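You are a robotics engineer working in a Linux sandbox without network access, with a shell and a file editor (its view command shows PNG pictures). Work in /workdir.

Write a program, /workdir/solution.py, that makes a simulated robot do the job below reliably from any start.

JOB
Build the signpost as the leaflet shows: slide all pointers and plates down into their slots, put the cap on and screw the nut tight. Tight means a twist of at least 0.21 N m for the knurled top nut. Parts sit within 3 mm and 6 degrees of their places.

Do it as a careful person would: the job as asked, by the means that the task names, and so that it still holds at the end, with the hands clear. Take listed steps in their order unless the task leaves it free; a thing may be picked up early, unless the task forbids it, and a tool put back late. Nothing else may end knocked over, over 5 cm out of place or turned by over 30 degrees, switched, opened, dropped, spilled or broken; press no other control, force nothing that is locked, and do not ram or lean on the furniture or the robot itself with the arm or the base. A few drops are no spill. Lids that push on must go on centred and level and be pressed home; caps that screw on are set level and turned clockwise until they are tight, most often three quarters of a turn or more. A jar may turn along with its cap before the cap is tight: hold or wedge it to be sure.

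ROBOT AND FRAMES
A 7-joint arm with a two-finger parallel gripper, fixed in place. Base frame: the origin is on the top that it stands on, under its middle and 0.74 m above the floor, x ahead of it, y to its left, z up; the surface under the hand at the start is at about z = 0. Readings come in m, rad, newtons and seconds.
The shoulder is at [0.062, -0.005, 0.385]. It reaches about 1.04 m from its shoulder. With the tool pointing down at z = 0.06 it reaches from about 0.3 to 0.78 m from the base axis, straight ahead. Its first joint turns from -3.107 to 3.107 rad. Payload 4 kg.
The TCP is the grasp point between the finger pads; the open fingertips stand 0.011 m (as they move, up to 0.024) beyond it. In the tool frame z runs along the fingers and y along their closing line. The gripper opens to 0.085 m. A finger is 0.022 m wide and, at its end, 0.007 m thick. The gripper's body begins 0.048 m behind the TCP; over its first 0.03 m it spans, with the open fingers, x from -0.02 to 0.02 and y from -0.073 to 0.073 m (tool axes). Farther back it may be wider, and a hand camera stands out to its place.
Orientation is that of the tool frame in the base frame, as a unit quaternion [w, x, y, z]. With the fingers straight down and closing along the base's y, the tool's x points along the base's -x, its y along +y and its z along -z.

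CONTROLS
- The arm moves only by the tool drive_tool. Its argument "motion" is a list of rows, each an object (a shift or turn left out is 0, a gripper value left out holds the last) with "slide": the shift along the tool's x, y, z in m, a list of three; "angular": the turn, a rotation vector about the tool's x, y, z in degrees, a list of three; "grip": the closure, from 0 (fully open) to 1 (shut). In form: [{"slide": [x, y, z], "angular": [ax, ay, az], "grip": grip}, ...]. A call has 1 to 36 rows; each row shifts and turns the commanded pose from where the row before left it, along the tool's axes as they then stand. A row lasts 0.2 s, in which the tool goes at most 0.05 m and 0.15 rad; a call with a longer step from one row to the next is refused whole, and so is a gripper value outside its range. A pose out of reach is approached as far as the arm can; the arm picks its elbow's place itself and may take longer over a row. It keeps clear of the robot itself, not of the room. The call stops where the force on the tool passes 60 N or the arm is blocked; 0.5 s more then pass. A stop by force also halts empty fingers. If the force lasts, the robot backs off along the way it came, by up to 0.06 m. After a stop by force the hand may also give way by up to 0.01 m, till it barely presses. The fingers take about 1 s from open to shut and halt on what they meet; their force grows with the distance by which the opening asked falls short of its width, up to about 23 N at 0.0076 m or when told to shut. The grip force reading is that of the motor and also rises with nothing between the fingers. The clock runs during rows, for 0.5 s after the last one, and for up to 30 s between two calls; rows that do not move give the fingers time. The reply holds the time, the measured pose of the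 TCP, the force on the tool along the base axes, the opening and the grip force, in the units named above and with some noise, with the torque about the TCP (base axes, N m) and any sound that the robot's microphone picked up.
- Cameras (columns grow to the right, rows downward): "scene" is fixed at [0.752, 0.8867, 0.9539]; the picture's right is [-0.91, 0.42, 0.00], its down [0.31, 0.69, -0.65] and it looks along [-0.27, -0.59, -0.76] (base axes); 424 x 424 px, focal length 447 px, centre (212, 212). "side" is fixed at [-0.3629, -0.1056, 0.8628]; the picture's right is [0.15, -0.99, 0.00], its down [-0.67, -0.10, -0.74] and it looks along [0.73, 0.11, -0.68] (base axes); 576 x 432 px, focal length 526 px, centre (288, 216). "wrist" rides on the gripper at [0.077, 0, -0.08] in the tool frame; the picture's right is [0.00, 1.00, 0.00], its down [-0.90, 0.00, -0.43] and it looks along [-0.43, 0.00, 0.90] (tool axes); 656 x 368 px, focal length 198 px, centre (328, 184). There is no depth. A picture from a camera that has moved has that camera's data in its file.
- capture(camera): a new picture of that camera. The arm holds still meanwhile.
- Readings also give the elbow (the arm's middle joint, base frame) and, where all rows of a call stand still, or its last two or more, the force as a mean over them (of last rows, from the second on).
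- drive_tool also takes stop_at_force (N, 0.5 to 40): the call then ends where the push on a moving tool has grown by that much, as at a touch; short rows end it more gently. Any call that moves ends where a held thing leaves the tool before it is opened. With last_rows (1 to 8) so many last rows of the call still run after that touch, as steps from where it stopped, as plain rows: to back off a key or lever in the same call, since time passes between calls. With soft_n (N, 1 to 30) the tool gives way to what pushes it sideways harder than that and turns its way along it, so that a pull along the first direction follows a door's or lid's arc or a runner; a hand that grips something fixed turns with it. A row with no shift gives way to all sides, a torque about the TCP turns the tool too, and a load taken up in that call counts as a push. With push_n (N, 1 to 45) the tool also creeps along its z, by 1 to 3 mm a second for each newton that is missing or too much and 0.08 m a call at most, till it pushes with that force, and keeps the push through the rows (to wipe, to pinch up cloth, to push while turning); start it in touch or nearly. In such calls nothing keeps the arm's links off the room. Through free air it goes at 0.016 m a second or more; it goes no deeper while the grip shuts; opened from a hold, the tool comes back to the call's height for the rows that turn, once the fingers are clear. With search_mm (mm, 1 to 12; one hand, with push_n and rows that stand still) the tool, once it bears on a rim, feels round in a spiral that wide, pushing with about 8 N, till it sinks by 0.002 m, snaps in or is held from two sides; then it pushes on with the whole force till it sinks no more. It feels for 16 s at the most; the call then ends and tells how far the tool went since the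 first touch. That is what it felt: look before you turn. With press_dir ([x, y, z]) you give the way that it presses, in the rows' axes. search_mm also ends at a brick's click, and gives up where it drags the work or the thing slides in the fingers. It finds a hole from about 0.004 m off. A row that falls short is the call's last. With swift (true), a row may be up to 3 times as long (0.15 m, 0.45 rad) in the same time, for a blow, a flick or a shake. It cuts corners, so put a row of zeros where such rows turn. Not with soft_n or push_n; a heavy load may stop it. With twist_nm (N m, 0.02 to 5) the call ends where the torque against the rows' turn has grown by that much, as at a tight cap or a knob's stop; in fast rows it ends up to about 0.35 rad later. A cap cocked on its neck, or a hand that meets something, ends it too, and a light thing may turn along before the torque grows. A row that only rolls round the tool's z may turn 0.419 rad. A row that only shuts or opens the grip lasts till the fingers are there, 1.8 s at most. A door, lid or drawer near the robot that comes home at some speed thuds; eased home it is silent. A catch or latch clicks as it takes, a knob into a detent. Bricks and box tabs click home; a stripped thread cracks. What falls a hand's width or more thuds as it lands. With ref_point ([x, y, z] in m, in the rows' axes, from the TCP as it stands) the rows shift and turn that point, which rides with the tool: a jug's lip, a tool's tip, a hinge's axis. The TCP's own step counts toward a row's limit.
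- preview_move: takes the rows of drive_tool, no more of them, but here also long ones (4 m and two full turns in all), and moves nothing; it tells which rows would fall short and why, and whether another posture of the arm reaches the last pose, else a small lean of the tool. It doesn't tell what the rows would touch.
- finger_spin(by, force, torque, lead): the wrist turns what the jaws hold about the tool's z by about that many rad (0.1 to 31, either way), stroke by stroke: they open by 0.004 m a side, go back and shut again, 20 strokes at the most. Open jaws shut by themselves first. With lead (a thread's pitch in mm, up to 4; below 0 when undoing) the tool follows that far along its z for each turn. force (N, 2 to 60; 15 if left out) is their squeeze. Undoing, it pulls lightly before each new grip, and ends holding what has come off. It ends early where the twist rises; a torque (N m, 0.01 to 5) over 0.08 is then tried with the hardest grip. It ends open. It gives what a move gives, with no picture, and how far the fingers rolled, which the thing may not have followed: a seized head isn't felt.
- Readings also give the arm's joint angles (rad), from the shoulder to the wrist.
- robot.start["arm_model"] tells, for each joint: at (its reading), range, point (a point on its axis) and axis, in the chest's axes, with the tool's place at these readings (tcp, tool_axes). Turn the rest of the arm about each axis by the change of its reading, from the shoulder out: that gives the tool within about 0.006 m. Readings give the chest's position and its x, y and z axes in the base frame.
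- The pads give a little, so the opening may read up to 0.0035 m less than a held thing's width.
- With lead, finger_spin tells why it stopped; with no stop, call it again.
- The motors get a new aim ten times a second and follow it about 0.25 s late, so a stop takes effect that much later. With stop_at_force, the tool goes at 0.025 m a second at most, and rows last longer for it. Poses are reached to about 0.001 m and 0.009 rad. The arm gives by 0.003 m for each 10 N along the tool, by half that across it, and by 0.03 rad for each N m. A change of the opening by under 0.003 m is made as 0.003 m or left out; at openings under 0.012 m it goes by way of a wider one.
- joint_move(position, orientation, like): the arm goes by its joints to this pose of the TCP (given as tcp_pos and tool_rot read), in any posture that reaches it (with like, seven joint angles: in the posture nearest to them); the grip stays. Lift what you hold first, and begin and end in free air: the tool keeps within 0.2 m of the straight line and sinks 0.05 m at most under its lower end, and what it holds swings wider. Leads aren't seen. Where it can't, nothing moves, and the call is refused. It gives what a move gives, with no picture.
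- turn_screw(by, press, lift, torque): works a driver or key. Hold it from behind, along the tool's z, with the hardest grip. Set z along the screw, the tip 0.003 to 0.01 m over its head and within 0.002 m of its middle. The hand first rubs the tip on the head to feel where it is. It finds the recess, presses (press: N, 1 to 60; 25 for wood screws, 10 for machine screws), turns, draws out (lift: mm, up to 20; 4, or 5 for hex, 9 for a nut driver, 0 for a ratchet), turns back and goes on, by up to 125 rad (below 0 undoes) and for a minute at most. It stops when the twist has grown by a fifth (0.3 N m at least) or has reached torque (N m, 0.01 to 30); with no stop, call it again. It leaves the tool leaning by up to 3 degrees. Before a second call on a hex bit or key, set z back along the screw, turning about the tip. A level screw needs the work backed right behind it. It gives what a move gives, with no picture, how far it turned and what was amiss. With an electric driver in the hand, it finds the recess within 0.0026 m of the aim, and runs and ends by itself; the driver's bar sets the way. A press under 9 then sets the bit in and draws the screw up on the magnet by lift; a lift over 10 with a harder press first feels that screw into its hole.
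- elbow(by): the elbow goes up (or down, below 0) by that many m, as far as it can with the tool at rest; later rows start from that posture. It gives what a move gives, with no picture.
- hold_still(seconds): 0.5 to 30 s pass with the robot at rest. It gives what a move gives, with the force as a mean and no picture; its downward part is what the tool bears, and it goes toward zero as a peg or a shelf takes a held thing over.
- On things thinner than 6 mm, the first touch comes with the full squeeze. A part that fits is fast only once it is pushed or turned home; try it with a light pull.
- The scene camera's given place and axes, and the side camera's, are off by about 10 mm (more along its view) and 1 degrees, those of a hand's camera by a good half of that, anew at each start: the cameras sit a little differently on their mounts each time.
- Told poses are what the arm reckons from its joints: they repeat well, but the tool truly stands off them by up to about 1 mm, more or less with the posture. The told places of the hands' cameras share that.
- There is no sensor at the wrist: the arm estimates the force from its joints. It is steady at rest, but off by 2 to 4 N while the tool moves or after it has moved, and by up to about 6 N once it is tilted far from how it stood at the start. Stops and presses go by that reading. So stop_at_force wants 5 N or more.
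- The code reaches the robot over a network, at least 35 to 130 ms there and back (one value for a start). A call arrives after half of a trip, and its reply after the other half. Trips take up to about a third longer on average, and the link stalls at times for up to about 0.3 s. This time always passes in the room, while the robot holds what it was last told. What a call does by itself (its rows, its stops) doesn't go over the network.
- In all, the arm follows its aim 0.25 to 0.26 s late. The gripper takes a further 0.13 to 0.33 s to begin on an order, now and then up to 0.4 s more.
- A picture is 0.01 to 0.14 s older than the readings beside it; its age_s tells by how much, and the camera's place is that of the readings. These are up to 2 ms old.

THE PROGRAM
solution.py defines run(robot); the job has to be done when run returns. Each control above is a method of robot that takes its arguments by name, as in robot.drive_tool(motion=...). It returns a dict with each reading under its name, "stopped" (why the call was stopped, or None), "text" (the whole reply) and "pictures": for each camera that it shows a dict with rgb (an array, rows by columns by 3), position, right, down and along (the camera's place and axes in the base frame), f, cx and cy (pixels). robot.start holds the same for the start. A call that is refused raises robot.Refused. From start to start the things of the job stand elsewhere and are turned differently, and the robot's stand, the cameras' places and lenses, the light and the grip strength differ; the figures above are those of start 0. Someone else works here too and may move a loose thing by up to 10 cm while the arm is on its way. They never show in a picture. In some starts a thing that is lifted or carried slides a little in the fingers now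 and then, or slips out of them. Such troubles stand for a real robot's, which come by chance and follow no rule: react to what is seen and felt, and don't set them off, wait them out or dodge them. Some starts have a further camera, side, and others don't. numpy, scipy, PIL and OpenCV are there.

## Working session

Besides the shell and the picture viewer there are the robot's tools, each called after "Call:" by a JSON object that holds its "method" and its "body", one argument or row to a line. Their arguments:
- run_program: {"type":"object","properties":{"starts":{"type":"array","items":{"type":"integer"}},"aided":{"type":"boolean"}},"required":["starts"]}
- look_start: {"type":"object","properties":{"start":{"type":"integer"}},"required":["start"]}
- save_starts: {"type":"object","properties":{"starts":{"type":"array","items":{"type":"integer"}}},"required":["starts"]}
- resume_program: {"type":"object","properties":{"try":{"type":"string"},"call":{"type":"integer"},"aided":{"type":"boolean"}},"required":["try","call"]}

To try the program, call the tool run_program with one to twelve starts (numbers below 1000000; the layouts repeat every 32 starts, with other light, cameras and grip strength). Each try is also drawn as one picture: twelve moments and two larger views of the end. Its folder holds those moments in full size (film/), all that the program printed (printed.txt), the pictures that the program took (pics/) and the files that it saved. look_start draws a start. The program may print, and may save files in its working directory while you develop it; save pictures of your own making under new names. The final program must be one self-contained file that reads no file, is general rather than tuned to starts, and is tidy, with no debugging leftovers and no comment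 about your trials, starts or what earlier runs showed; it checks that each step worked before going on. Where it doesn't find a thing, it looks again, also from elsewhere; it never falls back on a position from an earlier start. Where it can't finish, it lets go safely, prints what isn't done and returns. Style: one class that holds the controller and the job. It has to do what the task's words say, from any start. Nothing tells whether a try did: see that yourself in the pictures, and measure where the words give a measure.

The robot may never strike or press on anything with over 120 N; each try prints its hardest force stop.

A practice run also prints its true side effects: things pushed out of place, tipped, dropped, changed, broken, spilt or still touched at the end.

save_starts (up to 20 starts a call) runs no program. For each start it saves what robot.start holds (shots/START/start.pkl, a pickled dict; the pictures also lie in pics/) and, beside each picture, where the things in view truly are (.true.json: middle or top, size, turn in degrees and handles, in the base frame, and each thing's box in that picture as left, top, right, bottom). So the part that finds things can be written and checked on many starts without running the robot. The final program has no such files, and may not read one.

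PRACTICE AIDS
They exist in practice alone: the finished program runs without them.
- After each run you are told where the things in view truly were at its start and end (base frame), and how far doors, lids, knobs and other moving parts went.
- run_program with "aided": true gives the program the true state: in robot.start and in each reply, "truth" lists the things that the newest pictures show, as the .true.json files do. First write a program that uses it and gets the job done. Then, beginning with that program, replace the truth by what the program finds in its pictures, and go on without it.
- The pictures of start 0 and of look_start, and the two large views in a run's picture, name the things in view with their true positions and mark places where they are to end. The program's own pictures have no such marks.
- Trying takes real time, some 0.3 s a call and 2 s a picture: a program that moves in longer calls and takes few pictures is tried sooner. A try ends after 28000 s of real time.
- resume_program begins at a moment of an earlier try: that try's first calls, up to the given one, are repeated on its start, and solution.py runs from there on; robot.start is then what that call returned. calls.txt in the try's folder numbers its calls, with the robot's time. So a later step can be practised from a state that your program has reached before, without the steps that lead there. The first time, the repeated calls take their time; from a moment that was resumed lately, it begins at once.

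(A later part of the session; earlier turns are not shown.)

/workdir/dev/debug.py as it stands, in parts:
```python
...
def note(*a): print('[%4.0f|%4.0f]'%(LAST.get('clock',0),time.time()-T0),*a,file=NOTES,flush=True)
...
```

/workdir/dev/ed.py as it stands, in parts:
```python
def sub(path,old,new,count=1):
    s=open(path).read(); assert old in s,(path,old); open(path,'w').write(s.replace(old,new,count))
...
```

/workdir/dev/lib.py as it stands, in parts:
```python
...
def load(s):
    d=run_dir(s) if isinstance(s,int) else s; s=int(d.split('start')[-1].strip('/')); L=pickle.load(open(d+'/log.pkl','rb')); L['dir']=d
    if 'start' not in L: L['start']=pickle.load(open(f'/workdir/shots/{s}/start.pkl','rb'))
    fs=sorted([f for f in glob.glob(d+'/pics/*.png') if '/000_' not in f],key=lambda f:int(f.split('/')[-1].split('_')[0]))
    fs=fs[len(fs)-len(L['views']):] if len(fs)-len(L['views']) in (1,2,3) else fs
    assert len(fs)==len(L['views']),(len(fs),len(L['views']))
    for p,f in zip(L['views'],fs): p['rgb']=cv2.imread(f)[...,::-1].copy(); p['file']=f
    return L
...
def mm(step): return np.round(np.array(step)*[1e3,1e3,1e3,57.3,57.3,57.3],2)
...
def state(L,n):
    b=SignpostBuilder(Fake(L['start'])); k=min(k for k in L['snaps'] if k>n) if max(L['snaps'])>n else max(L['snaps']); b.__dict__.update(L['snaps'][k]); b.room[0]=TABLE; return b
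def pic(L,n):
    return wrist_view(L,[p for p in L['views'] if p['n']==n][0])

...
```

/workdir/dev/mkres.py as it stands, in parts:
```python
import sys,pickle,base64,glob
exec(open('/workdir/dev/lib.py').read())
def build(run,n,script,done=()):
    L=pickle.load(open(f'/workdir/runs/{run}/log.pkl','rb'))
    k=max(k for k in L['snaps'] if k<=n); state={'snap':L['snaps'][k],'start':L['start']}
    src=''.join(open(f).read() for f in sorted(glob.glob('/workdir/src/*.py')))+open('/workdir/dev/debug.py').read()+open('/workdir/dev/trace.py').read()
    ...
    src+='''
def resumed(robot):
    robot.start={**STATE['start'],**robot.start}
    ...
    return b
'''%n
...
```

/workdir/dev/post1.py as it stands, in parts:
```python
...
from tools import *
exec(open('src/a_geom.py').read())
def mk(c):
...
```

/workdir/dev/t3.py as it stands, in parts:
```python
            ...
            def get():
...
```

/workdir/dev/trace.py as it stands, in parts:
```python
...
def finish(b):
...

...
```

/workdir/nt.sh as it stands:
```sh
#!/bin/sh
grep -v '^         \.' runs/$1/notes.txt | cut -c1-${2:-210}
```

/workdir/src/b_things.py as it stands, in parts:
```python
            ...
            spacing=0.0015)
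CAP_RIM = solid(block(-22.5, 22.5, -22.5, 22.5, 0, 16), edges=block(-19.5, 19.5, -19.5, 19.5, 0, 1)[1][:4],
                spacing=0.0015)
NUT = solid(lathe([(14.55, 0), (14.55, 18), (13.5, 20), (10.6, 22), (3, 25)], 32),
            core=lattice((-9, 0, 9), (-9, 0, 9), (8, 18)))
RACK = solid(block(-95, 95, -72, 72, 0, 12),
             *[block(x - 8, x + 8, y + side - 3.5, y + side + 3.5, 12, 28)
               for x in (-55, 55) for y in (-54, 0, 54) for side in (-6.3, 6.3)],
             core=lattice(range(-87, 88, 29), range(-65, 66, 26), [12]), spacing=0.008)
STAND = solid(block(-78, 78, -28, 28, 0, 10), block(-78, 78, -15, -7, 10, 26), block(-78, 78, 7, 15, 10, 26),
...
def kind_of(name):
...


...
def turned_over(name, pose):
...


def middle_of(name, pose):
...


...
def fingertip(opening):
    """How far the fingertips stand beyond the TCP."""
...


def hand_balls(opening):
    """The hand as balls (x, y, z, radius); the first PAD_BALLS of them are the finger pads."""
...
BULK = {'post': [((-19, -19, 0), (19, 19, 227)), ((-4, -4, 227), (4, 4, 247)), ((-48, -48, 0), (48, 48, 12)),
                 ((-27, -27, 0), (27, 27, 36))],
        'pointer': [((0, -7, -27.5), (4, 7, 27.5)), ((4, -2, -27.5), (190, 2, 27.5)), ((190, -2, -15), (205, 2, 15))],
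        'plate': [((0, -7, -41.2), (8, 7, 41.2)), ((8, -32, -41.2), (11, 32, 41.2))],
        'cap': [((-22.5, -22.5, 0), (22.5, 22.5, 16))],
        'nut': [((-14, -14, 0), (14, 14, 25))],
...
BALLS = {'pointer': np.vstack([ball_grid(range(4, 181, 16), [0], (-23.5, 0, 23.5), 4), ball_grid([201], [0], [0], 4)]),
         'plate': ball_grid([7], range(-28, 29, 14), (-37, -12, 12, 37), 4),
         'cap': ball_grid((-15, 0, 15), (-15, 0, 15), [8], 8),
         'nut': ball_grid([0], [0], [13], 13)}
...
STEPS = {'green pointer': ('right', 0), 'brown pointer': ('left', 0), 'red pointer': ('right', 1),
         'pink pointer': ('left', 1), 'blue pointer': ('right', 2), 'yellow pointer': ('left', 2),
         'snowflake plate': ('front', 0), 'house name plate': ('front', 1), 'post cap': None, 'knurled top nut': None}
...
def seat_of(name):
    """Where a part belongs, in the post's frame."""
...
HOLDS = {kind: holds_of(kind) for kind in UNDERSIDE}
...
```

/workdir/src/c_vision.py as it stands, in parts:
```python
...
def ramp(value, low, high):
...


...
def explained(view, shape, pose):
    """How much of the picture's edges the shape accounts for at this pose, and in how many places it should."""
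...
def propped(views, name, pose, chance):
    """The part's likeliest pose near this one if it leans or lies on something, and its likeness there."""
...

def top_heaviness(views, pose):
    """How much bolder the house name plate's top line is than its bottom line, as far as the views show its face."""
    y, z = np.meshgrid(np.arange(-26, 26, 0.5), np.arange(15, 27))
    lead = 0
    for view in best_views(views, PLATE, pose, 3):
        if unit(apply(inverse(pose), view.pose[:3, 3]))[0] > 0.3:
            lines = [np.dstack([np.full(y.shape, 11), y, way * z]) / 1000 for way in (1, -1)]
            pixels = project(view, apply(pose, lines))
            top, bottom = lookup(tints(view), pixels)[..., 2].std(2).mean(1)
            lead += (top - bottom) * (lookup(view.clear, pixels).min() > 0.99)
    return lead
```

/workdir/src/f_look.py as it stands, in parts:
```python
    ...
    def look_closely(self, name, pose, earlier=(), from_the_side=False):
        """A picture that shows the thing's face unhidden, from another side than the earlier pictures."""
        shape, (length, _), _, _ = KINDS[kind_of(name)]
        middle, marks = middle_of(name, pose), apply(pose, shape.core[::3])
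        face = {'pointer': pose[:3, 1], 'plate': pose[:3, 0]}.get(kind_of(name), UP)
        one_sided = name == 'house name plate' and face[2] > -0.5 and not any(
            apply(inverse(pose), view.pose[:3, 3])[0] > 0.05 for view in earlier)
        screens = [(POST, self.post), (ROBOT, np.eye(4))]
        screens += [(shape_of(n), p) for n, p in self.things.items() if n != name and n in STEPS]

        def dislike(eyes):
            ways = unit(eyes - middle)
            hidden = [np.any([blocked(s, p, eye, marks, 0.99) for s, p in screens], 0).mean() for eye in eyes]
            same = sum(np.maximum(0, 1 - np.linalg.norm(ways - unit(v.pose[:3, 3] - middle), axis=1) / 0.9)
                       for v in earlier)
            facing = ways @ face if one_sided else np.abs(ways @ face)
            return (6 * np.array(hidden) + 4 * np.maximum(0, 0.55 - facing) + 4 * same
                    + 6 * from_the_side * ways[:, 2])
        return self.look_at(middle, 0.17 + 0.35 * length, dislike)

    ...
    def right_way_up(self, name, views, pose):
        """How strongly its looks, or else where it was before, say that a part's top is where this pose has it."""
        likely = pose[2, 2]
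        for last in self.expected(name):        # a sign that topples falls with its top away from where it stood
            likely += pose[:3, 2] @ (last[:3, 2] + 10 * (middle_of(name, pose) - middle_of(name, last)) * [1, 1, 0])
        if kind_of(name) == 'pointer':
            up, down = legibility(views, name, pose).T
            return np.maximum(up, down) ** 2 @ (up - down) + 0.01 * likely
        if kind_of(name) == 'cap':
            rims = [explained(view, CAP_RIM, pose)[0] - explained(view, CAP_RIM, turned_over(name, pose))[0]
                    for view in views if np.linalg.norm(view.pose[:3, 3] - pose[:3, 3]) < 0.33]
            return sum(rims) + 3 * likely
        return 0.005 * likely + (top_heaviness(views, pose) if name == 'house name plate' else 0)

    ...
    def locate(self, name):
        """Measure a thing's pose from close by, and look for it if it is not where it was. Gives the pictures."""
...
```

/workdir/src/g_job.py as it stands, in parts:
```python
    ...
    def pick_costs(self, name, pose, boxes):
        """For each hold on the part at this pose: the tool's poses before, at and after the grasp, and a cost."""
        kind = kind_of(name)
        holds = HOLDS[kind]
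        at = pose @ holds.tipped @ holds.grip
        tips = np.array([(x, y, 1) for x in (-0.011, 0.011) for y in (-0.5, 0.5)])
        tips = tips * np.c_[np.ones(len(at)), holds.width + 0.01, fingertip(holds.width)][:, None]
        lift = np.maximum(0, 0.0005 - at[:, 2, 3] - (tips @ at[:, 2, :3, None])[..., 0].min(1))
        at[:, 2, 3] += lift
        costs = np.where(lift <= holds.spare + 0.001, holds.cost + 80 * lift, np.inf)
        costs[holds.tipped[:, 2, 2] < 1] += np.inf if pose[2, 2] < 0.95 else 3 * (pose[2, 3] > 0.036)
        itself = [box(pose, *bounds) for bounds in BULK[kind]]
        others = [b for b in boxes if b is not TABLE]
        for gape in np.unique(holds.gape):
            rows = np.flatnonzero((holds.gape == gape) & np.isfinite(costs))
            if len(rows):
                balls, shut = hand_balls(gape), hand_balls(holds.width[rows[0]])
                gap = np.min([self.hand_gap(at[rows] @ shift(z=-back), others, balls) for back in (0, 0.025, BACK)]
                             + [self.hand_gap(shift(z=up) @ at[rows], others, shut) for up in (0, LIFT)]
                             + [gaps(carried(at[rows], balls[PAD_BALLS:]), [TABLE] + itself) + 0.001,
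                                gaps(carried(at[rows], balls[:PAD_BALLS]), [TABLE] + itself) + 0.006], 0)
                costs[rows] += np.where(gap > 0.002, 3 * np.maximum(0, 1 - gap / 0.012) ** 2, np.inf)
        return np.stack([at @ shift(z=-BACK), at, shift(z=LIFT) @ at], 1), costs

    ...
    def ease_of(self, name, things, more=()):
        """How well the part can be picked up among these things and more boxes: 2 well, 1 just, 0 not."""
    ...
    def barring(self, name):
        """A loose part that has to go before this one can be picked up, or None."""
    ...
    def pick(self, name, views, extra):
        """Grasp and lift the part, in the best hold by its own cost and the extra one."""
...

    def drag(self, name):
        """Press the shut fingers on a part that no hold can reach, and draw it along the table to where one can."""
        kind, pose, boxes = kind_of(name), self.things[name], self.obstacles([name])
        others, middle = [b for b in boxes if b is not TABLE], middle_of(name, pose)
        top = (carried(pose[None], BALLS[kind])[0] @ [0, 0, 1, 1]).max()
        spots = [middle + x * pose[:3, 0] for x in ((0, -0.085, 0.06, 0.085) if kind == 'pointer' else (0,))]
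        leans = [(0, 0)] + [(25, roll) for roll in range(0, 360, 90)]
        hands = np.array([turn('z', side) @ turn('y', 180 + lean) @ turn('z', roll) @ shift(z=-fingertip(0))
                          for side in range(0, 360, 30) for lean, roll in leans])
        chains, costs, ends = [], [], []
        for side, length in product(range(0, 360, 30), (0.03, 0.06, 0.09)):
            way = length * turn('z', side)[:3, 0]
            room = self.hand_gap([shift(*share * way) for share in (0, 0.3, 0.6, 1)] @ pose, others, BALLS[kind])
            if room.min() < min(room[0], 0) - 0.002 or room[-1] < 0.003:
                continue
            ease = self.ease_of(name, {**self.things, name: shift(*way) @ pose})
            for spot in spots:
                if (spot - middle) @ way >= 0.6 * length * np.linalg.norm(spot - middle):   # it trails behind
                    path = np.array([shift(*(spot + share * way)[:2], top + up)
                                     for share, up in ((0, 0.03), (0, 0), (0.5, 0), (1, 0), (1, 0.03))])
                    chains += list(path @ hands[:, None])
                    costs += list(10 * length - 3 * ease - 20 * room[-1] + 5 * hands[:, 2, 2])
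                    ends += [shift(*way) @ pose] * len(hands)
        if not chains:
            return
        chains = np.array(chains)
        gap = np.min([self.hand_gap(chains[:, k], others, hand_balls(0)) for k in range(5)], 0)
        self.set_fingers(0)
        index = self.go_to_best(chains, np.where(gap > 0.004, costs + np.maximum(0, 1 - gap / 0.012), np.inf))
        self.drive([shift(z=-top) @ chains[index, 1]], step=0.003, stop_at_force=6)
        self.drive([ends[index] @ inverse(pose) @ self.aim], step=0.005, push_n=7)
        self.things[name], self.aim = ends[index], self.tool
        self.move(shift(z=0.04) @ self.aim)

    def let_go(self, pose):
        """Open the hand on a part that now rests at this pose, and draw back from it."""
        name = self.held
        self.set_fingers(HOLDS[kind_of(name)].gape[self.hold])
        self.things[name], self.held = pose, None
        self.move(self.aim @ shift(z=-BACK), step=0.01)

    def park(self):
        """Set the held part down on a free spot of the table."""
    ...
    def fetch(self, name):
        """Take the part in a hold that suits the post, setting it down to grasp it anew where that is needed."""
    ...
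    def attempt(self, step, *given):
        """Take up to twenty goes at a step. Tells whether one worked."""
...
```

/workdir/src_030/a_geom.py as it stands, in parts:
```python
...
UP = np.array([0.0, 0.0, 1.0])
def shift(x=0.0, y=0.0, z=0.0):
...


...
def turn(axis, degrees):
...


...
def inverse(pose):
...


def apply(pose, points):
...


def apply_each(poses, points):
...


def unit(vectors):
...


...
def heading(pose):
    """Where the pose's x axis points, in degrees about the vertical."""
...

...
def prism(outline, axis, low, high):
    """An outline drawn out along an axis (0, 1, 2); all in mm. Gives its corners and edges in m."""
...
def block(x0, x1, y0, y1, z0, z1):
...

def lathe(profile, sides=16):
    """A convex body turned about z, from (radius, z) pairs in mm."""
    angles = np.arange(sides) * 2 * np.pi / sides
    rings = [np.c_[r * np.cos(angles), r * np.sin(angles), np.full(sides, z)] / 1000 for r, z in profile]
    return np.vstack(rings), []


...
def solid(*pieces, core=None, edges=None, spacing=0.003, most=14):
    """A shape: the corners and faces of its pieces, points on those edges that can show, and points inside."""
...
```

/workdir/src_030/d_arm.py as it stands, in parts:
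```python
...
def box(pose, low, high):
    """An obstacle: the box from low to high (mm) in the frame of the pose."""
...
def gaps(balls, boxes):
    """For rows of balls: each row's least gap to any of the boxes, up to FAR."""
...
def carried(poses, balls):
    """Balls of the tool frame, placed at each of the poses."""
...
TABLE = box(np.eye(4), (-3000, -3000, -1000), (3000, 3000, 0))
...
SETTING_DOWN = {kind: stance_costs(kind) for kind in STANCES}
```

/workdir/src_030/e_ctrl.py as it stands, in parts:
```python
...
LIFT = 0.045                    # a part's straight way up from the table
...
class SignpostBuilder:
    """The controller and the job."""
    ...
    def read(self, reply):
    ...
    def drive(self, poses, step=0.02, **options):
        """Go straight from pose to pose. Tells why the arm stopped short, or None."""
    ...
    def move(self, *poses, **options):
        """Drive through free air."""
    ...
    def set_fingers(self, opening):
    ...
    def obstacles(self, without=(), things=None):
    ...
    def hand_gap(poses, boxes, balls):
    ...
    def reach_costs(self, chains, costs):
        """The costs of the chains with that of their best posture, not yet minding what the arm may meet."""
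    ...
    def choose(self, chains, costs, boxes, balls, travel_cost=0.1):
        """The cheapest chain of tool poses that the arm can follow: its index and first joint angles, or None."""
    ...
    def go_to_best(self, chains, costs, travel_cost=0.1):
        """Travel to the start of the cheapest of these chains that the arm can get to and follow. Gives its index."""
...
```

View /workdir/v.png

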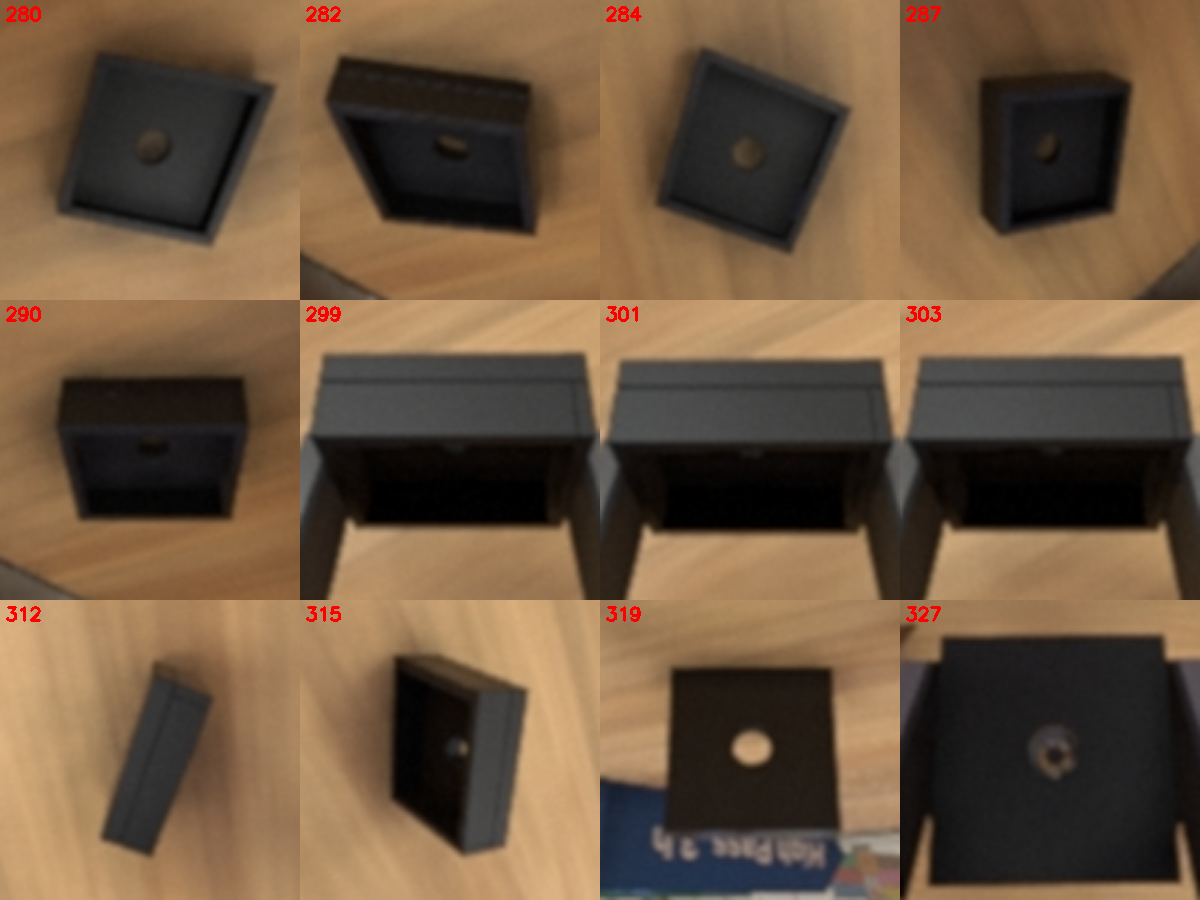

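```bash
cd /workdir && export OMP_NUM_THREADS=1 OPENBLAS_NUM_THREADS=1 && python - <<'E'
exec(open('dev/ed.py').read())
sub('src/b_things.py','''CAP_RIM = solid(block(-22.5, 22.5, -22.5, 22.5, 0, 16), edges=block(-19.5, 19.5, -19.5, 19.5, 0, 1)[1][:4],
                spacing=0.0015)
''','''CAP_RIM = solid(block(-22.5, 22.5, -22.5, 22.5, 0, 16), edges=block(-19.5, 19.5, -19.5, 19.5, 0, 1)[1][:4],
                spacing=0.0015)
CAP_MARKS = solid(block(-22.5, 22.5, -22.5, 22.5, 10, 16),      # what tells its two sides apart: its recess and its hole
                  *[block(x - 1.5, x + 1.5, -22.5, 22.5, 0, 10) for x in (-21, 21)],
                  *[block(-22.5, 22.5, y - 1.5, y + 1.5, 0, 10) for y in (-21, 21)],
                  edges=block(-19.45, 19.45, -19.45, 19.45, 0, 9.95)[1][:8]
                  + prism(lathe([(5000, 0)], 24)[0][:, :2], 2, 9.95, 16)[1][:48], spacing=0.0015)
''')
E
cat > tmp/c2.py <<'E'
exec(open('/workdir/dev/lib.py').read()); import re
name='post cap'
def marks(v,P,S): return explained(v,S,P)[0]-explained(v,S,turned_over(name,P))[0]
def one(L,ns,P,tag):
    L['mount']=state(L,ns[0]).mount; vs=[pic(L,n) for n in ns]
    print(tag,ns,' | '.join('%.0f %.0f (%.1f)'%(marks(v,P,CAP_RIM),marks(v,P,CAP_MARKS),unit(apply(inverse(P),v.pose[:3,3]))[2]) for v in vs))
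L=load('/workdir/runs/026_start2')
one(L,[280,282,284,287,290],state(L,287).things[name],'down'); one(L,[312,315,319],state(L,315).things[name],'side')
L=load('/workdir/runs/031_start54'); one(L,[634,637,642],turned_over(name,state(L,637).things[name]),'lean')
for d in sorted(glob.glob('/workdir/runs/030*')+glob.glob('/workdir/runs/029*')):
    ns=[int(m.group(1)) for l in open(d+'/notes.txt') for m in [re.match(r'\[.*?\] (\d+) locate post cap',l)] if m]
    if ns: L=load(d)
    for n in ns[:6]:
        ps=[p['n'] for p in L['views'] if p['n']<=n][-2:]; b=state(L,n); P=b.things[name]
        if '030_start40' in d and n>570:
            L['mount']=b.mount; P=propped([pic(L,k) for k in ps],name,P,b.chance)[1]
        one(L,ps,P,d[14:])
E
python tmp/c2.py
```

```text
down [280, 282, 284, 287, 290] 17 32 (-1.0) | 24 35 (-0.6) | 21 22 (-1.0) | 25 41 (-0.8) | 23 28 (-0.5)
side [312, 315, 319] -18 -13 (0.1) | 31 35 (-0.5) | -6 -3 (1.0)
lean [634, 637, 642] -5 13 (0.8) | 3 24 (0.8) | 9 29 (1.0)
029_start10 [393, 396] 10 25 (1.0) | 5 27 (0.8)
029_start11 [436, 440] 10 26 (1.0) | -8 8 (0.7)
029_start14 [518, 521] 11 22 (1.0) | -6 14 (0.7)
029_start15 [407, 409] 11 24 (1.0) | -1 17 (0.8)
029_start16 [619, 621] 10 20 (1.0) | 5 25 (0.8)
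029_start18 [766, 768] 11 25 (1.0) | -3 18 (0.8)
029_start19 [580, 582] 10 25 (1.0) | -1 16 (0.7)
029_start20 [504, 506] 11 29 (1.0) | 2 24 (0.8)
029_start21 [41, 45] 11 26 (1.0) | -1 16 (0.7)
029_start21 [489, 491] 9 22 (1.0) | 2 22 (0.8)
029_start24 [453, 455] 11 28 (1.0) | 3 24 (0.8)
029_start25 [41, 44] 10 27 (1.0) | -5 14 (0.7)
029_start25 [469, 471] 10 26 (1.0) | 0 19 (0.8)
029_start6 [419, 422] 12 23 (1.0) | -0 19 (0.7)
029_start6 [759, 761] 12 27 (1.0) | 4 26 (0.8)
030_start39 [437, 439] 11 24 (1.0) | 2 21 (0.8)
030_start40 [546, 548] 11 28 (1.0) | -4 14 (0.7)
030_start40 [561, 563] 8 20 (1.0) | 9 35 (0.9)
030_start40 [580, 582] 2 19 (0.7) | -0 12 (0.7)
030_start40 [585, 588] 3 23 (0.8) | -4 14 (0.7)
030_start40 [592, 594] -5 13 (0.7) | 8 25 (0.8)
030_start40 [598, 600] 6 26 (0.8) | 0 0 (0.1)
030_start49 [263, 265] 8 25 (1.0) | 4 25 (0.8)
030_start49 [787, 789] 10 26 (1.0) | 3 22 (0.8)
030_start50 [395, 397] 9 27 (1.0) | -0 20 (0.8)
030_start54 [423, 425] 10 28 (1.0) | -4 14 (0.8)
030_start55 [443, 445] 11 26 (1.0) | 2 24 (0.8)
030_start59 [73, 76] 11 27 (1.0) | 4 23 (0.8)
030_start59 [96, 98] 12 25 (1.0) | 2 19 (0.8)
030_start59 [464, 466] 10 25 (1.0) | 12 26 (1.0)
030_start60 [388, 392] 12 33 (1.0) | 3 23 (0.8)
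030_start61 [41, 45] 8 18 (1.0) | -4 15 (0.7)
030_start61 [474, 476] 10 24 (1.0) | -2 17 (0.8)
030_start63 [148, 150] 11 26 (1.0) | 5 25 (0.8)
030_start63 [439, 441] 11 26 (1.0) | 7 29 (0.8)
```

```bash
cd /workdir && export OMP_NUM_THREADS=1 OPENBLAS_NUM_THREADS=1 && python - <<'E'
exec(open('dev/ed.py').read())
s=open('src/b_things.py').read()
a=s.index("CAP_RIM = solid"); b=s.index("NUT = solid")
open('src/b_things.py','w').write(s[:a]+'''CAP_MARKS = solid(block(-22.5, 22.5, -22.5, 22.5, 10, 16),      # its recess and its hole, which tell its sides apart
                  *[block(x - 1.5, x + 1.5, -22.5, 22.5, 0, 10) for x in (-21, 21)],
                  *[block(-22.5, 22.5, y - 1.5, y + 1.5, 0, 10) for y in (-21, 21)], spacing=0.0015,
                  edges=block(-19.45, 19.45, -19.45, 19.45, 0, 9.95)[1][:8] + prism(circle(5, 24), 2, 9.95, 16)[1][:48])
'''+s[b:])
sub('src/a_geom.py','''def lathe(profile, sides=16):
    """A convex body turned about z, from (radius, z) pairs in mm."""
    angles = np.arange(sides) * 2 * np.pi / sides
    rings = [np.c_[r * np.cos(angles), r * np.sin(angles), np.full(sides, z)] / 1000 for r, z in profile]
    return np.vstack(rings), []
''','''def circle(radius, sides):
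    angles = np.arange(sides) * 2 * np.pi / sides
    return radius * np.c_[np.cos(angles), np.sin(angles)]


def lathe(profile, sides=16):
    """A convex body turned about z, from (radius, z) pairs in mm."""
    return np.vstack([np.insert(circle(radius, sides), 2, z, axis=1) for radius, z in profile]) / 1000, []
''')
sub('src/f_look.py','''            rims = [explained(view, CAP_RIM, pose)[0] - explained(view, CAP_RIM, turned_over(name, pose))[0]
                    for view in views if np.linalg.norm(view.pose[:3, 3] - pose[:3, 3]) < 0.33]
            return sum(rims) + 3 * likely
''','''            return 3 * likely + sum(recess_lead(view, pose) for view in views)
''')
sub('src/c_vision.py','''def top_heaviness(''','''def recess_lead(view, pose):
    """How much better a view from close by shows the cap's recess and hole at this pose than with it turned over."""
    eye = apply(inverse(pose), view.pose[:3, 3])
    this_way, other_way = (explained(view, CAP_MARKS, way)[0] for way in (pose, turned_over('post cap', pose)))
    return (this_way - other_way) * ramp(abs(unit(eye)[2]), 0.2, 0.5) * (np.linalg.norm(eye) < 0.33)


def top_heaviness(''')
sub('src/f_look.py',"{'pointer': pose[:3, 1], 'plate': pose[:3, 0]}.get(kind_of(name), UP)","{'pointer': pose[:3, 1], 'plate': pose[:3, 0], 'cap': pose[:3, 2], 'nut': UP}[kind_of(name)]")
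E
cat > tmp/n1.py <<'E'
exec(open('/workdir/dev/lib.py').read())
L=pickle.load(open('/workdir/runs/031_start54/log.pkl','rb')); b=state(L,517); name='knurled top nut'
print(b.post[:3,3],heading(b.post)); 
for n,P in b.things.items(): print(n,apply(inverse(b.post),middle_of(n,P)).round(3))
H=HOLDS['nut']; pose=b.things[name]; boxes=b.obstacles([name]); others=[x for x in boxes if x is not TABLE]
at=pose@H.grip; balls=hand_balls(.048)
g=np.min([b.hand_gap(at@shift(z=-k),others,balls) for k in (0,.025,.05)],0)
rc=b.reach_costs(np.stack([at@shift(z=-.05),at],1),np.zeros(len(at)))
for k in np.flatnonzero(g>0): print(k,(inverse(b.post)@at[k])[:3,2].round(2),(inverse(b.post)@at[k])[:3,0].round(2),'gap %.0f'%(g[k]*1e3),'up %.0f'%(1e3*b.hand_gap(shift(z=LIFT)@at[k:k+1],others,hand_balls(.03))[0]),rc[k].round(1))
E
python tmp/n1.py
```

```text
[0.26025313 0.40035408 0.        ] 90.05459289920125
leaflet [ 0.413  0.265 -0.   ]
green pointer [0.114 0.    0.078]
red pointer [0.114 0.    0.132]
pink pointer [-0.114  0.     0.132]
blue pointer [0.114 0.    0.188]
yellow pointer [-0.457  0.029  0.033]
snowflake plate [ 0.351 -0.087  0.049]
house name plate [-0.173 -0.129  0.051]
plate stand [-0.13  -0.126  0.   ]
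brown pointer [-0.114  0.     0.078]
post cap [-0.055 -0.148  0.009]
knurled top nut [-0.066  0.009  0.01 ]
first rack [-0.348 -0.007 -0.   ]
second rack [ 0.343 -0.029 -0.   ]
```

```bash
cd /workdir && export OMP_NUM_THREADS=1 OPENBLAS_NUM_THREADS=1 && python - <<'E'
exec(open('dev/ed.py').read())
s=open('src/g_job.py').read()
a=s.index("    def drag"); b=s.index("    def let_go")
new='''    def drag(self, name):
        """Move a part that no hold can reach along the table, to where one can. The shut fingers press on it and draw
        it, or they shove it from behind."""
        kind, pose, boxes = kind_of(name), self.things[name], self.obstacles([name])
        others, middle = [b for b in boxes if b is not TABLE], middle_of(name, pose)
        body = carried(pose[None], BALLS[kind])[0]
        spots = [middle + x * pose[:3, 0] for x in ((0, -0.085, 0.06, 0.085) if kind == 'pointer' else (0,))]
        hands = np.array([shift(z=0.004 + 0.011 * np.sin(np.radians(lean))) @ turn('z', side) @ turn('y', 180 + lean)
                          @ turn('z', roll) @ shift(z=-fingertip(0))
                          for lean, side, roll in product((0, 25, 50, 70), range(0, 360, 30), range(0, 360, 90))])
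        moves = []
        for side, length in product(range(0, 360, 30), (0.03, 0.06, 0.09)):
            way = turn('z', side)[:3, 0]
            room = self.hand_gap([shift(*share * length * way) for share in (0, 0.3, 0.6, 1)] @ pose, others, BALLS[kind])
            if room.min() < min(room[0], 0) - 0.002 or room[-1] < 0.003:
                continue
            end = shift(*length * way) @ pose
            cost = 10 * length - 3 * self.ease_of(name, {**self.things, name: end}) - 20 * room[-1]
            trailed = [spot for spot in spots if (spot - middle) @ way >= 0.6 * np.linalg.norm(spot - middle)]
            moves += [(shift(*spot[:2], (body[:, 2] + body[:, 3]).max()) @ hand, length * way, end, cost, True)
                      for spot in trailed for hand in hands if hand[2, 2] < -0.8]
            behind = middle - way * (((middle - body[:, :3]) @ way + body[:, 3]).max() + 0.016)
            moves += [(shift(*behind[:2]) @ hand, (length + 0.01) * way, end, cost + hand[:3, 2] @ -way, False)
                      for hand in hands if kind != 'pointer']
        if not moves:
            return
        chains = np.array([[start @ shift(z=-0.03), start, shift(*way / 2) @ start, shift(*way) @ start,
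                            shift(*way) @ start @ shift(z=-0.03)] for start, way, *_ in moves])
        itself = [box(pose, *bounds) for bounds in BULK[kind]]
        gap = np.min([self.hand_gap(chains[:, k], others, hand_balls(0)) for k in range(5)]
                     + [gaps(carried(chains[:, 1], hand_balls(0)), [TABLE] + itself) + 0.003], 0)
        costs = np.array([move[3] for move in moves]) + 3 * chains[:, 0, 2, 2] + np.maximum(0, 1 - gap / 0.012)
        self.set_fingers(0)
        start, way, end, _, pressing = moves[self.go_to_best(chains, np.where(gap > 0.004, costs, np.inf))]
        self.move(start, step=0.005, stop_at_force=8)
        if pressing:
            self.drive([shift(z=-start[2, 3]) @ start], step=0.003, stop_at_force=6)
        self.drive([shift(*way) @ self.aim], step=0.005, **({'push_n': 7} if pressing else {'stop_at_force': 8}))
        self.things[name], self.aim = end, self.tool
        self.move(self.aim @ shift(z=-0.03))

'''
open('src/g_job.py','w').write(s[:a]+new+s[b:])
sub('src/g_job.py','''        others = [b for b in boxes if b is not TABLE]
        for gape in''','''        others = [b for b in boxes if b is not TABLE]
        room = self.hand_gap([shift(z=up) for up in (0, 0.03, LIFT)] @ pose, others, BALLS[kind])
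        costs += np.inf if room.min() < min(room[0], 0) - 0.002 else 0      # it lies under something
        for gape in''')
E
cat > tmp/n2.py <<'E'
exec(open('/workdir/dev/lib.py').read())
L=pickle.load(open('/workdir/runs/031_start54/log.pkl','rb'))
class Stop(Exception): pass
def gtb(b,chains,costs,travel_cost=.1):
    k=b.choose(chains,np.array(costs),b.obstacles(),hand_balls(0))
    if k is None: raise Stop('NONE %d %d'%(len(costs),np.isfinite(costs).sum()))
    P=inverse(b.post)@chains[k[0]]; tip=apply_each(P,np.array([[0,0,fingertip(0)]]))[:,0]
    raise Stop('cost %.1f from %s to %s z %s'%(costs[k[0]],(tip[1]*1e3).round(),(tip[3]*1e3).round(),P[1,:3,2].round(2)))
SignpostBuilder.go_to_best=gtb; SignpostBuilder.set_fingers=lambda *a:None
for name in ('knurled top nut','post cap'):
  for xy in [(-.066,.009),(-.075,0),(-.15,0),(-.15,.02),(.075,0),(.15,-.01),(0,-.072),(0,.072),(.06,.06),(-.06,.06),(-.06,-.06)]:
    b=state(L,517); b.things['yellow pointer']=b.post@seat_of('yellow pointer')
    for n in list(STEPS)[:8]: b.things[n]=b.post@seat_of(n)
    b.done=list(STEPS)[:8]; b.things.pop('post cap'); b.things.pop('knurled top nut')
    b.things[name]=b.post@shift(*np.array(xy)*(1 if 'nut' in name else 1.12))@turn('z',20); t0=time.time(); e=b.ease_of(name,b.things); r=''
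    if not e:
        try: b.drag(name)
        except Stop as s: r=s
    print(name[:6],xy,e,r,'%.0fs'%(time.time()-t0),flush=True)
E
python tmp/n2.py
```

```text
knurle (-0.066, 0.009) 0 cost -2.0 from [-66.  38.  12.] to [-66.  -2.  12.] z [-0.   -0.77 -0.64] 10sTraceback (most recent call last):
  File "/workdir/tmp/n2.py", line 14, in <module>
    b.done=list(STEPS)[:8]; b.things.pop('post cap'); b.things.pop('knurled top nut')
                            ~~~~~~~~~~~~^^^^^^^^^^^^
KeyError: 'post cap'
```

```bash
cd /workdir && export OMP_NUM_THREADS=1 OPENBLAS_NUM_THREADS=1 && sed -i "s/b=state(L,517); b.things\['yellow pointer'\]=b.post@seat_of('yellow pointer')/b=state(L,517); b.things=dict(b.things)/" tmp/n2.py && python tmp/n2.py
```

```text
knurle (-0.066, 0.009) 0 cost -2.0 from [-66.  38.  12.] to [-66.  -2.  12.] z [-0.   -0.77 -0.64] 10s
knurle (-0.075, 0) 0 cost -8.2 from [-75.  29.  12.] to [-75. -11.  12.] z [-0.   -0.77 -0.64] 11s
knurle (-0.15, 0) 0 cost -8.6 from [-150.  -29.   12.] to [-150.   11.   12.] z [ 0.    0.77 -0.64] 17s
knurle (-0.15, 0.02) 2  0s
knurle (0.075, 0) 0 cost -8.2 from [75. 29. 12.] to [ 75. -11.  12.] z [-0.   -0.77 -0.64] 10s
knurle (0.15, -0.01) 0 cost -8.4 from [135. -35.  12.] to [156.  -0.  12.] z [ 0.38  0.66 -0.64] 14s
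knurle (0, -0.072) 2  0s
knurle (0, 0.072) 2  0s
knurle (0.06, 0.06) 2  0s
knurle (-0.06, 0.06) 2  0s
knurle (-0.06, -0.06) 2  0s
post c (-0.066, 0.009) 0 NONE 4896 0 6s
post c (-0.075, 0) 0 cost -2.5 from [-84.  43.  12.] to [-84.   3.  12.] z [-0.   -0.77 -0.64] 7s
post c (-0.15, 0) 0 cost -2.8 from [-191.  -39.   12.] to [-171.   -4.   12.] z [ 0.38  0.66 -0.64] 9s
post c (-0.15, 0.02) 0 cost -8.6 from [-168.   22.   25.] to [-116.   52.   25.] z [-0.21 -0.37 -0.91] 10s
post c (0.075, 0) 0 cost -2.5 from [84. 43. 12.] to [84.  3. 12.] z [-0.   -0.77 -0.64] 7s
post c (0.15, -0.01) 0 cost -3.1 from [168. -54.   9.] to [168. -14.   9.] z [ 0.    0.42 -0.91] 8s
post c (0, -0.072) 2  0s
post c (0, 0.072) 2  0s
post c (0.06, 0.06) 2  0s
post c (-0.06, 0.06) 2  0s
post c (-0.06, -0.06) 0 cost -8.7 from [-28. -90.   9.] to [-63. -70.   9.] z [-0.37  0.21 -0.91] 3s
```

```bash
cd /workdir && cat > dev/t4.py <<'E'
def run(robot):
    b=resumed(robot)
    try:
        for n in ['knurled top nut','post cap','snowflake plate','yellow pointer']:
            def get():
                if b.held not in (None,n): b.park()
                x=b.held is None and b.barring(n)
                if x: note('barring',x); b.pick(x,b.locate(x),SETTING_DOWN[kind_of(x)].min(0)); b.park()
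                b.fetch(n); b.park()
            note('GOT',n,b.attempt(get))
    except Exception: note(traceback.format_exc())
    finally: finish(b)
E
python dev/mkres.py 031_start54 506 dev/t4.py; head -3 runs/031_start54/calls.txt; sed -n 503,508p runs/031_start54/calls.txt; wc -l runs/031_start54/calls.txt
```

```text
snap 506 None ['green pointer', 'brown pointer', 'red pointer', 'pink pointer', 'blue pointer']
1 0.1 s capture
2 0.2 s capture
3 2.1 s joint_move
503 987.8 s joint_move
504 987.9 s capture
505 992.7 s joint_move
506 997.0 s joint_move
507 997.1 s capture
508 1004.0 s joint_move
718 runs/031_start54/calls.txt
```

Call:
{"method": "resume_program", "body": {
  "try": "031_start54",
  "call": 506,
  "aided": true
}}

```text
start 54: the program ran to its end; ended at 1879 s after 378 calls; force stops 0; side effects: none; picture: runs/032_start54/film.png
truly, at the start (base frame, m): yellow pointer middle [0.402, 0.017, 0.028], turned -126.0 degrees; pink pointer middle [0.215, 0.031, 0.04], turned -83.0 degrees; brown pointer middle [0.298, 0.299, 0.028], turned 71.0 degrees; blue pointer middle [0.137, 0.725, 0.028], turned 82.0 degrees; red pointer middle [0.342, 0.603, 0.028], turned -5.0 degrees; green pointer middle [0.428, 0.808, 0.028], turned 74.0 degrees; snowflake plate middle [0.383, 0.317, 0.051], turned 4.0 degrees; house name plate middle [0.388, 0.228, 0.051], turned 4.0 degrees; post cap middle [0.395, 0.44, 0.008], turned -153.0 degrees; knurled top nut middle [0.487, 0.31, 0.013], turned -128.0 degrees
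truly, at the end (base frame, m): yellow pointer middle [0.461, -0.152, 0.028], turned -90.0 degrees; pink pointer middle [0.26, 0.286, 0.131], turned -90.0 degrees; brown pointer middle [0.26, 0.286, 0.076], turned -90.0 degrees; blue pointer middle [0.26, 0.514, 0.186], turned 90.0 degrees; red pointer middle [0.26, 0.514, 0.131], turned 90.0 degrees; green pointer middle [0.26, 0.514, 0.076], turned 90.0 degrees; snowflake plate middle [0.56, 0.006, 0.041], turned 90.0 degrees; house name plate middle [0.514, 0.198, 0.041], turned -30.0 degrees; post cap middle [0.561, 0.451, 0.008], turned 120.0 degrees; knurled top nut middle [0.41, 0.501, 0.013], turned -171.0 degrees; pointer stand middle [0.268, 0.05, 0.014], turned 97.0 degrees; plate stand middle [0.386, 0.273, 0.013], turned 94.0 degrees
Setback: no hold on the knurled top nut was in reach.
Setback: no hold on the knurled top nut was in reach.
Setback: no hold on the knurled top nut was in reach.
Setback: no hold on the knurled top nut was in reach.
Setback: no hold on the knurled top nut was in reach.
Setback: no hold on the snowflake plate was in reach.
Setback: no hold on the snowflake plate was in reach.
Setback: no hold on the snowflake plate was in reach.
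Setback: no hold on the snowflake plate was in reach.
Setback: no hold on the snowflake plate was in reach.
Setback: the arm stopped: it fell short.
Setback: no hold on the snowflake plate was in reach.
Setback: no hold on the snowflake plate was in reach.
```

```bash
cd /workdir && ./nt.sh 032_start54 150
```

```text
[1018| 542] 511   explored 3
[1036| 560] 518   explored 3
[1045| 570] 522 locate knurled top nut d[0 1 0] yaw-0 tilt0/0 0.84 
[1066| 603] 528 DRAGGED knurled top nut [0.282 0.335 0.   ]
[1066| 603] 528 SETBACK no hold on the knurled top nut was in reach @ get fetch pick
[1086| 636] 537 locate knurled top nut d[ 0 -1 -1] yaw-0 tilt0/0 0.82 
[1109| 669] call 542 drive_tool STOPPED stopped in row 5: the force on the tool changed by as much as was asked; the commanded pose now lies on the ro
[1112| 673] 544 DRAGGED knurled top nut [ 0.298  0.307 -0.001]
[1112| 673] 544 SETBACK no hold on the knurled top nut was in reach @ get fetch pick
[1130| 704] 550 locate knurled top nut d[0 0 0] yaw0 tilt0/0 0.79 
[1154| 741] call 555 drive_tool STOPPED stopped in row 5: the force on the tool changed by as much as was asked; the commanded pose now lies on the ro
[1157| 746] 557 DRAGGED knurled top nut [0.298 0.307 0.   ]
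[1157| 746] 557 SETBACK no hold on the knurled top nut was in reach @ get fetch pick
[1174| 777] 563 locate knurled top nut d[ 0  0 -5] yaw-0 tilt0/0 0.72 
[1192| 801] call 568 drive_tool STOPPED stopped in row 3: the force on the tool changed by as much as was asked; the commanded pose now lies on the ro
[1195| 806] 570 DRAGGED knurled top nut [ 0.301  0.299 -0.004]
[1195| 806] 570 SETBACK no hold on the knurled top nut was in reach @ get fetch pick
[1212| 830] 576 locate knurled top nut d[ 1  0 -3] yaw-0 tilt0/0 0.79 
[1212| 831] 576 SETBACK no hold on the knurled top nut was in reach @ get fetch pick
[1217| 836] barring house name plate
[1230| 855] 582 locate house name plate d[1 1 0] yaw0 tilt1/0 0.59 
[1248| 875] 590  picked (x10 z26 l-0*) last [0.7, 1, 0.5]
[1258| 899] 597  gauge (x10 z26 l-0*) w 0.064 [-1.  -0.1  0.6 -0.2 -0.  -0. ] d[ 1  0 -1] yaw0 tilt1/2 m 0.65
[1264| 906] call 600 drive_tool STOPPED stopped in row 8: the force on the tool changed by as much as was asked; the commanded pose now lies on the ro
[1267| 910] 602  let go
[1267| 910] 602  parked
[1288| 935] 609 locate knurled top nut d[ 1  0 -1] yaw0 tilt0/0 0.78 
[1306| 955] 617  picked (x-10 z29 l-29*) last [0.73, 1, 0.77]
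[1318| 981] 624  gauge (x-10 z29 l-29*) w 0.0296 [-0.2 -0.1  1.2  0.   0.1  0. ] d[0 2 0] yaw0 tilt0/0 m 0.8
[1324| 991] call 627 drive_tool STOPPED stopped in row 8: the force on the tool changed by as much as was asked; the commanded pose now lies on the ro
[1326| 994] 629  let go
[1326| 994] 629  parked
[1340|1010] 634 locate knurled top nut d[1 1 0] yaw0 tilt0/0 0.76 
[1354|1028] 641  picked (x0 z26 l0) last [0.7, 1, 0.71]
[1364|1051] 648  gauge (x0 z26 l0) w 0.0296 [-0.6 -0.   1.2 -0.  -0.2 -0. ] d[ 0  0 -1] yaw-0 tilt0/0 m 0.82
[1373|1063] 653  let go
[1373|1063] 653  parked
[1373|1063] GOT knurled top nut True
[1380|1074] 657 locate post cap d[ 0  0 -1] yaw0 tilt34/37 0.85 
[1395|1092] 665  picked (x0 z25 l-0) last [0.81, 1, 0.83]
[1405|1112] 672  gauge (x0 z25 l-0) w 0.0452 [-1.3 -0.2  1.7  0.1  0.1 -0.1] d[ 0  0 -1] yaw0 tilt0/2 m 0.74
[1413|1122] 677  let go
[1413|1122] 677  parked
[1413|1122] GOT post cap True
[1413|1124] 677   explored 2
[1427|1139] 682   explored 2
[1447|1163] 690 locate snowflake plate d[0 1 0] yaw-39 tilt90/90 0.52 
[1465|1186] call 694 drive_tool STOPPED stopped in row 6: the force on the tool changed by as much as was asked; the commanded pose now lies on the ro
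[1471|1194] 696 DRAGGED snowflake plate [0.509 0.695 0.   ]
[1471|1194] 696 SETBACK no hold on the snowflake plate was in reach @ get fetch pick
[1480|1209] 701 locate snowflake plate d[1 1 0] yaw-2 tilt90/90 0.53 
[1498|1238] 706 DRAGGED snowflake plate [0.535 0.682 0.   ]
[1498|1238] 706 SETBACK no hold on the snowflake plate was in reach @ get fetch pick
[1506|1253] 711 locate snowflake plate d[ 0  1 -1] yaw-7 tilt90/90 0.49 
[1525|1278] call 716 drive_tool STOPPED stopped in row 5: the force on the tool changed by as much as was asked; the commanded pose now lies on the ro
[1528|1282] 718 DRAGGED snowflake plate [ 0.522  0.661 -0.   ]
[1528|1282] 718 SETBACK no hold on the snowflake plate was in reach @ get fetch pick
[1537|1297] 723 locate snowflake plate d[0 1 0] yaw-154 tilt90/90 0.59 
[1556|1323] 728 DRAGGED snowflake plate [0.549 0.648 0.001]
[1556|1323] 728 SETBACK no hold on the snowflake plate was in reach @ get fetch pick
[1565|1339] 733 locate snowflake plate d[1 0 0] yaw-19 tilt89/90 0.38 
[1582|1361] call 737 drive_tool STOPPED stopped in row 6: the force on the tool changed by as much as was asked; the commanded pose now lies on the ro
[1586|1366] 739 DRAGGED snowflake plate [0.551 0.622 0.   ]
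[1586|1366] 739 SETBACK no hold on the snowflake plate was in reach @ get fetch pick
[1594|1378] 744 locate snowflake plate d[1 2 0] yaw-54 tilt90/90 0.57 
[1609|1400] call 748 drive_tool STOPPED stopped in row 5: the force on the tool changed by as much as was asked; the commanded pose now lies on the ro
[1612|1405] 750 SETBACK the arm stopped: it fell short @ get fetch pick drag move
[1621|1418] 755 locate snowflake plate d[ 1  1 -1] yaw45 tilt90/90 0.51 
[1643|1449] 762 DRAGGED snowflake plate [ 0.554  0.624 -0.   ]
[1643|1449] 762 SETBACK no hold on the snowflake plate was in reach @ get fetch pick
[1652|1462] 767 locate snowflake plate d[1 0 0] yaw-16 tilt89/90 0.45 
[1666|1481] call 771 drive_tool STOPPED stopped in row 6: the force on the tool changed by as much as was asked; the commanded pose now lies on the ro
[1670|1485] 773 DRAGGED snowflake plate [0.53  0.611 0.   ]
[1670|1485] 773 SETBACK no hold on the snowflake plate was in reach @ get fetch pick
[1678|1498] 778 locate snowflake plate d[1 1 0] yaw77 tilt90/90 0.58 
[1694|1515] 785  picked (x22 z-20 l50*) last [0.57, 1, 0.65]
[1705|1535] 793  gauge (x22 z-20 l50*) w 0.064 [-0.4 -0.2  0.3 -0.1 -0.2 -0. ] d[ 0 -1  0] yaw34 tilt90/90 m 0.75
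[1713|1545] 798  let go
[1713|1545] 798  parked
[1722|1556] 803 locate snowflake plate d[ 0 -1 -1] yaw55 tilt89/90 0.54 
[1736|1570] 810  picked (x22 z20 l50) last [0.48, 1, 0.66]
[1754|1599] 820  gauge (x22 z20 l50) w 0.064 [-0.1  0.   0.9  0.   0.4 -0. ] d[0 0 0] yaw-0 tilt2/1 m 0.81
[1760|1608] call 823 drive_tool STOPPED stopped in row 8: the force on the tool changed by as much as was asked; the commanded pose now lies on the ro
[1763|1611] 825  let go
[1763|1611] 825  parked
[1763|1611] GOT snowflake plate True
[1778|1629] 832 locate yellow pointer d[ 0  0 -2] yaw0 tilt77/78 0.78 0.54/0.82
[1794|1647] 840  picked (x55 z0 l30* edge) last [0.87, 1, 0.8]
[1815|1684] 849  gauge (x55 z0 l30* edge) w 0.0548 [-1.1 -0.   3.4  0.   0.4  0.2] d[ 0 -1 -3] yaw-55 tilt90/90 m 0.9
[1823|1696] 854  let go
[1823|1696] 854  parked
[1838|1713] 862 locate yellow pointer d[ 0  1 -3] yaw15 tilt90/90 0.86 0.85/0.61
[1854|1729] 870  picked (x55 z19 l30) last [0.86, 2, None]
[1871|1760] 879  gauge (x55 z19 l30) w 0.004 [-3.6 -0.2  1.5  0.   0.1 -0. ] d[ 1  0 -4] yaw0 tilt0/0 m 0.57
[1879|1772] 884  let go
[1879|1772] 884  parked
[1879|1772] GOT yellow pointer True
[1879|1772] end 5
```

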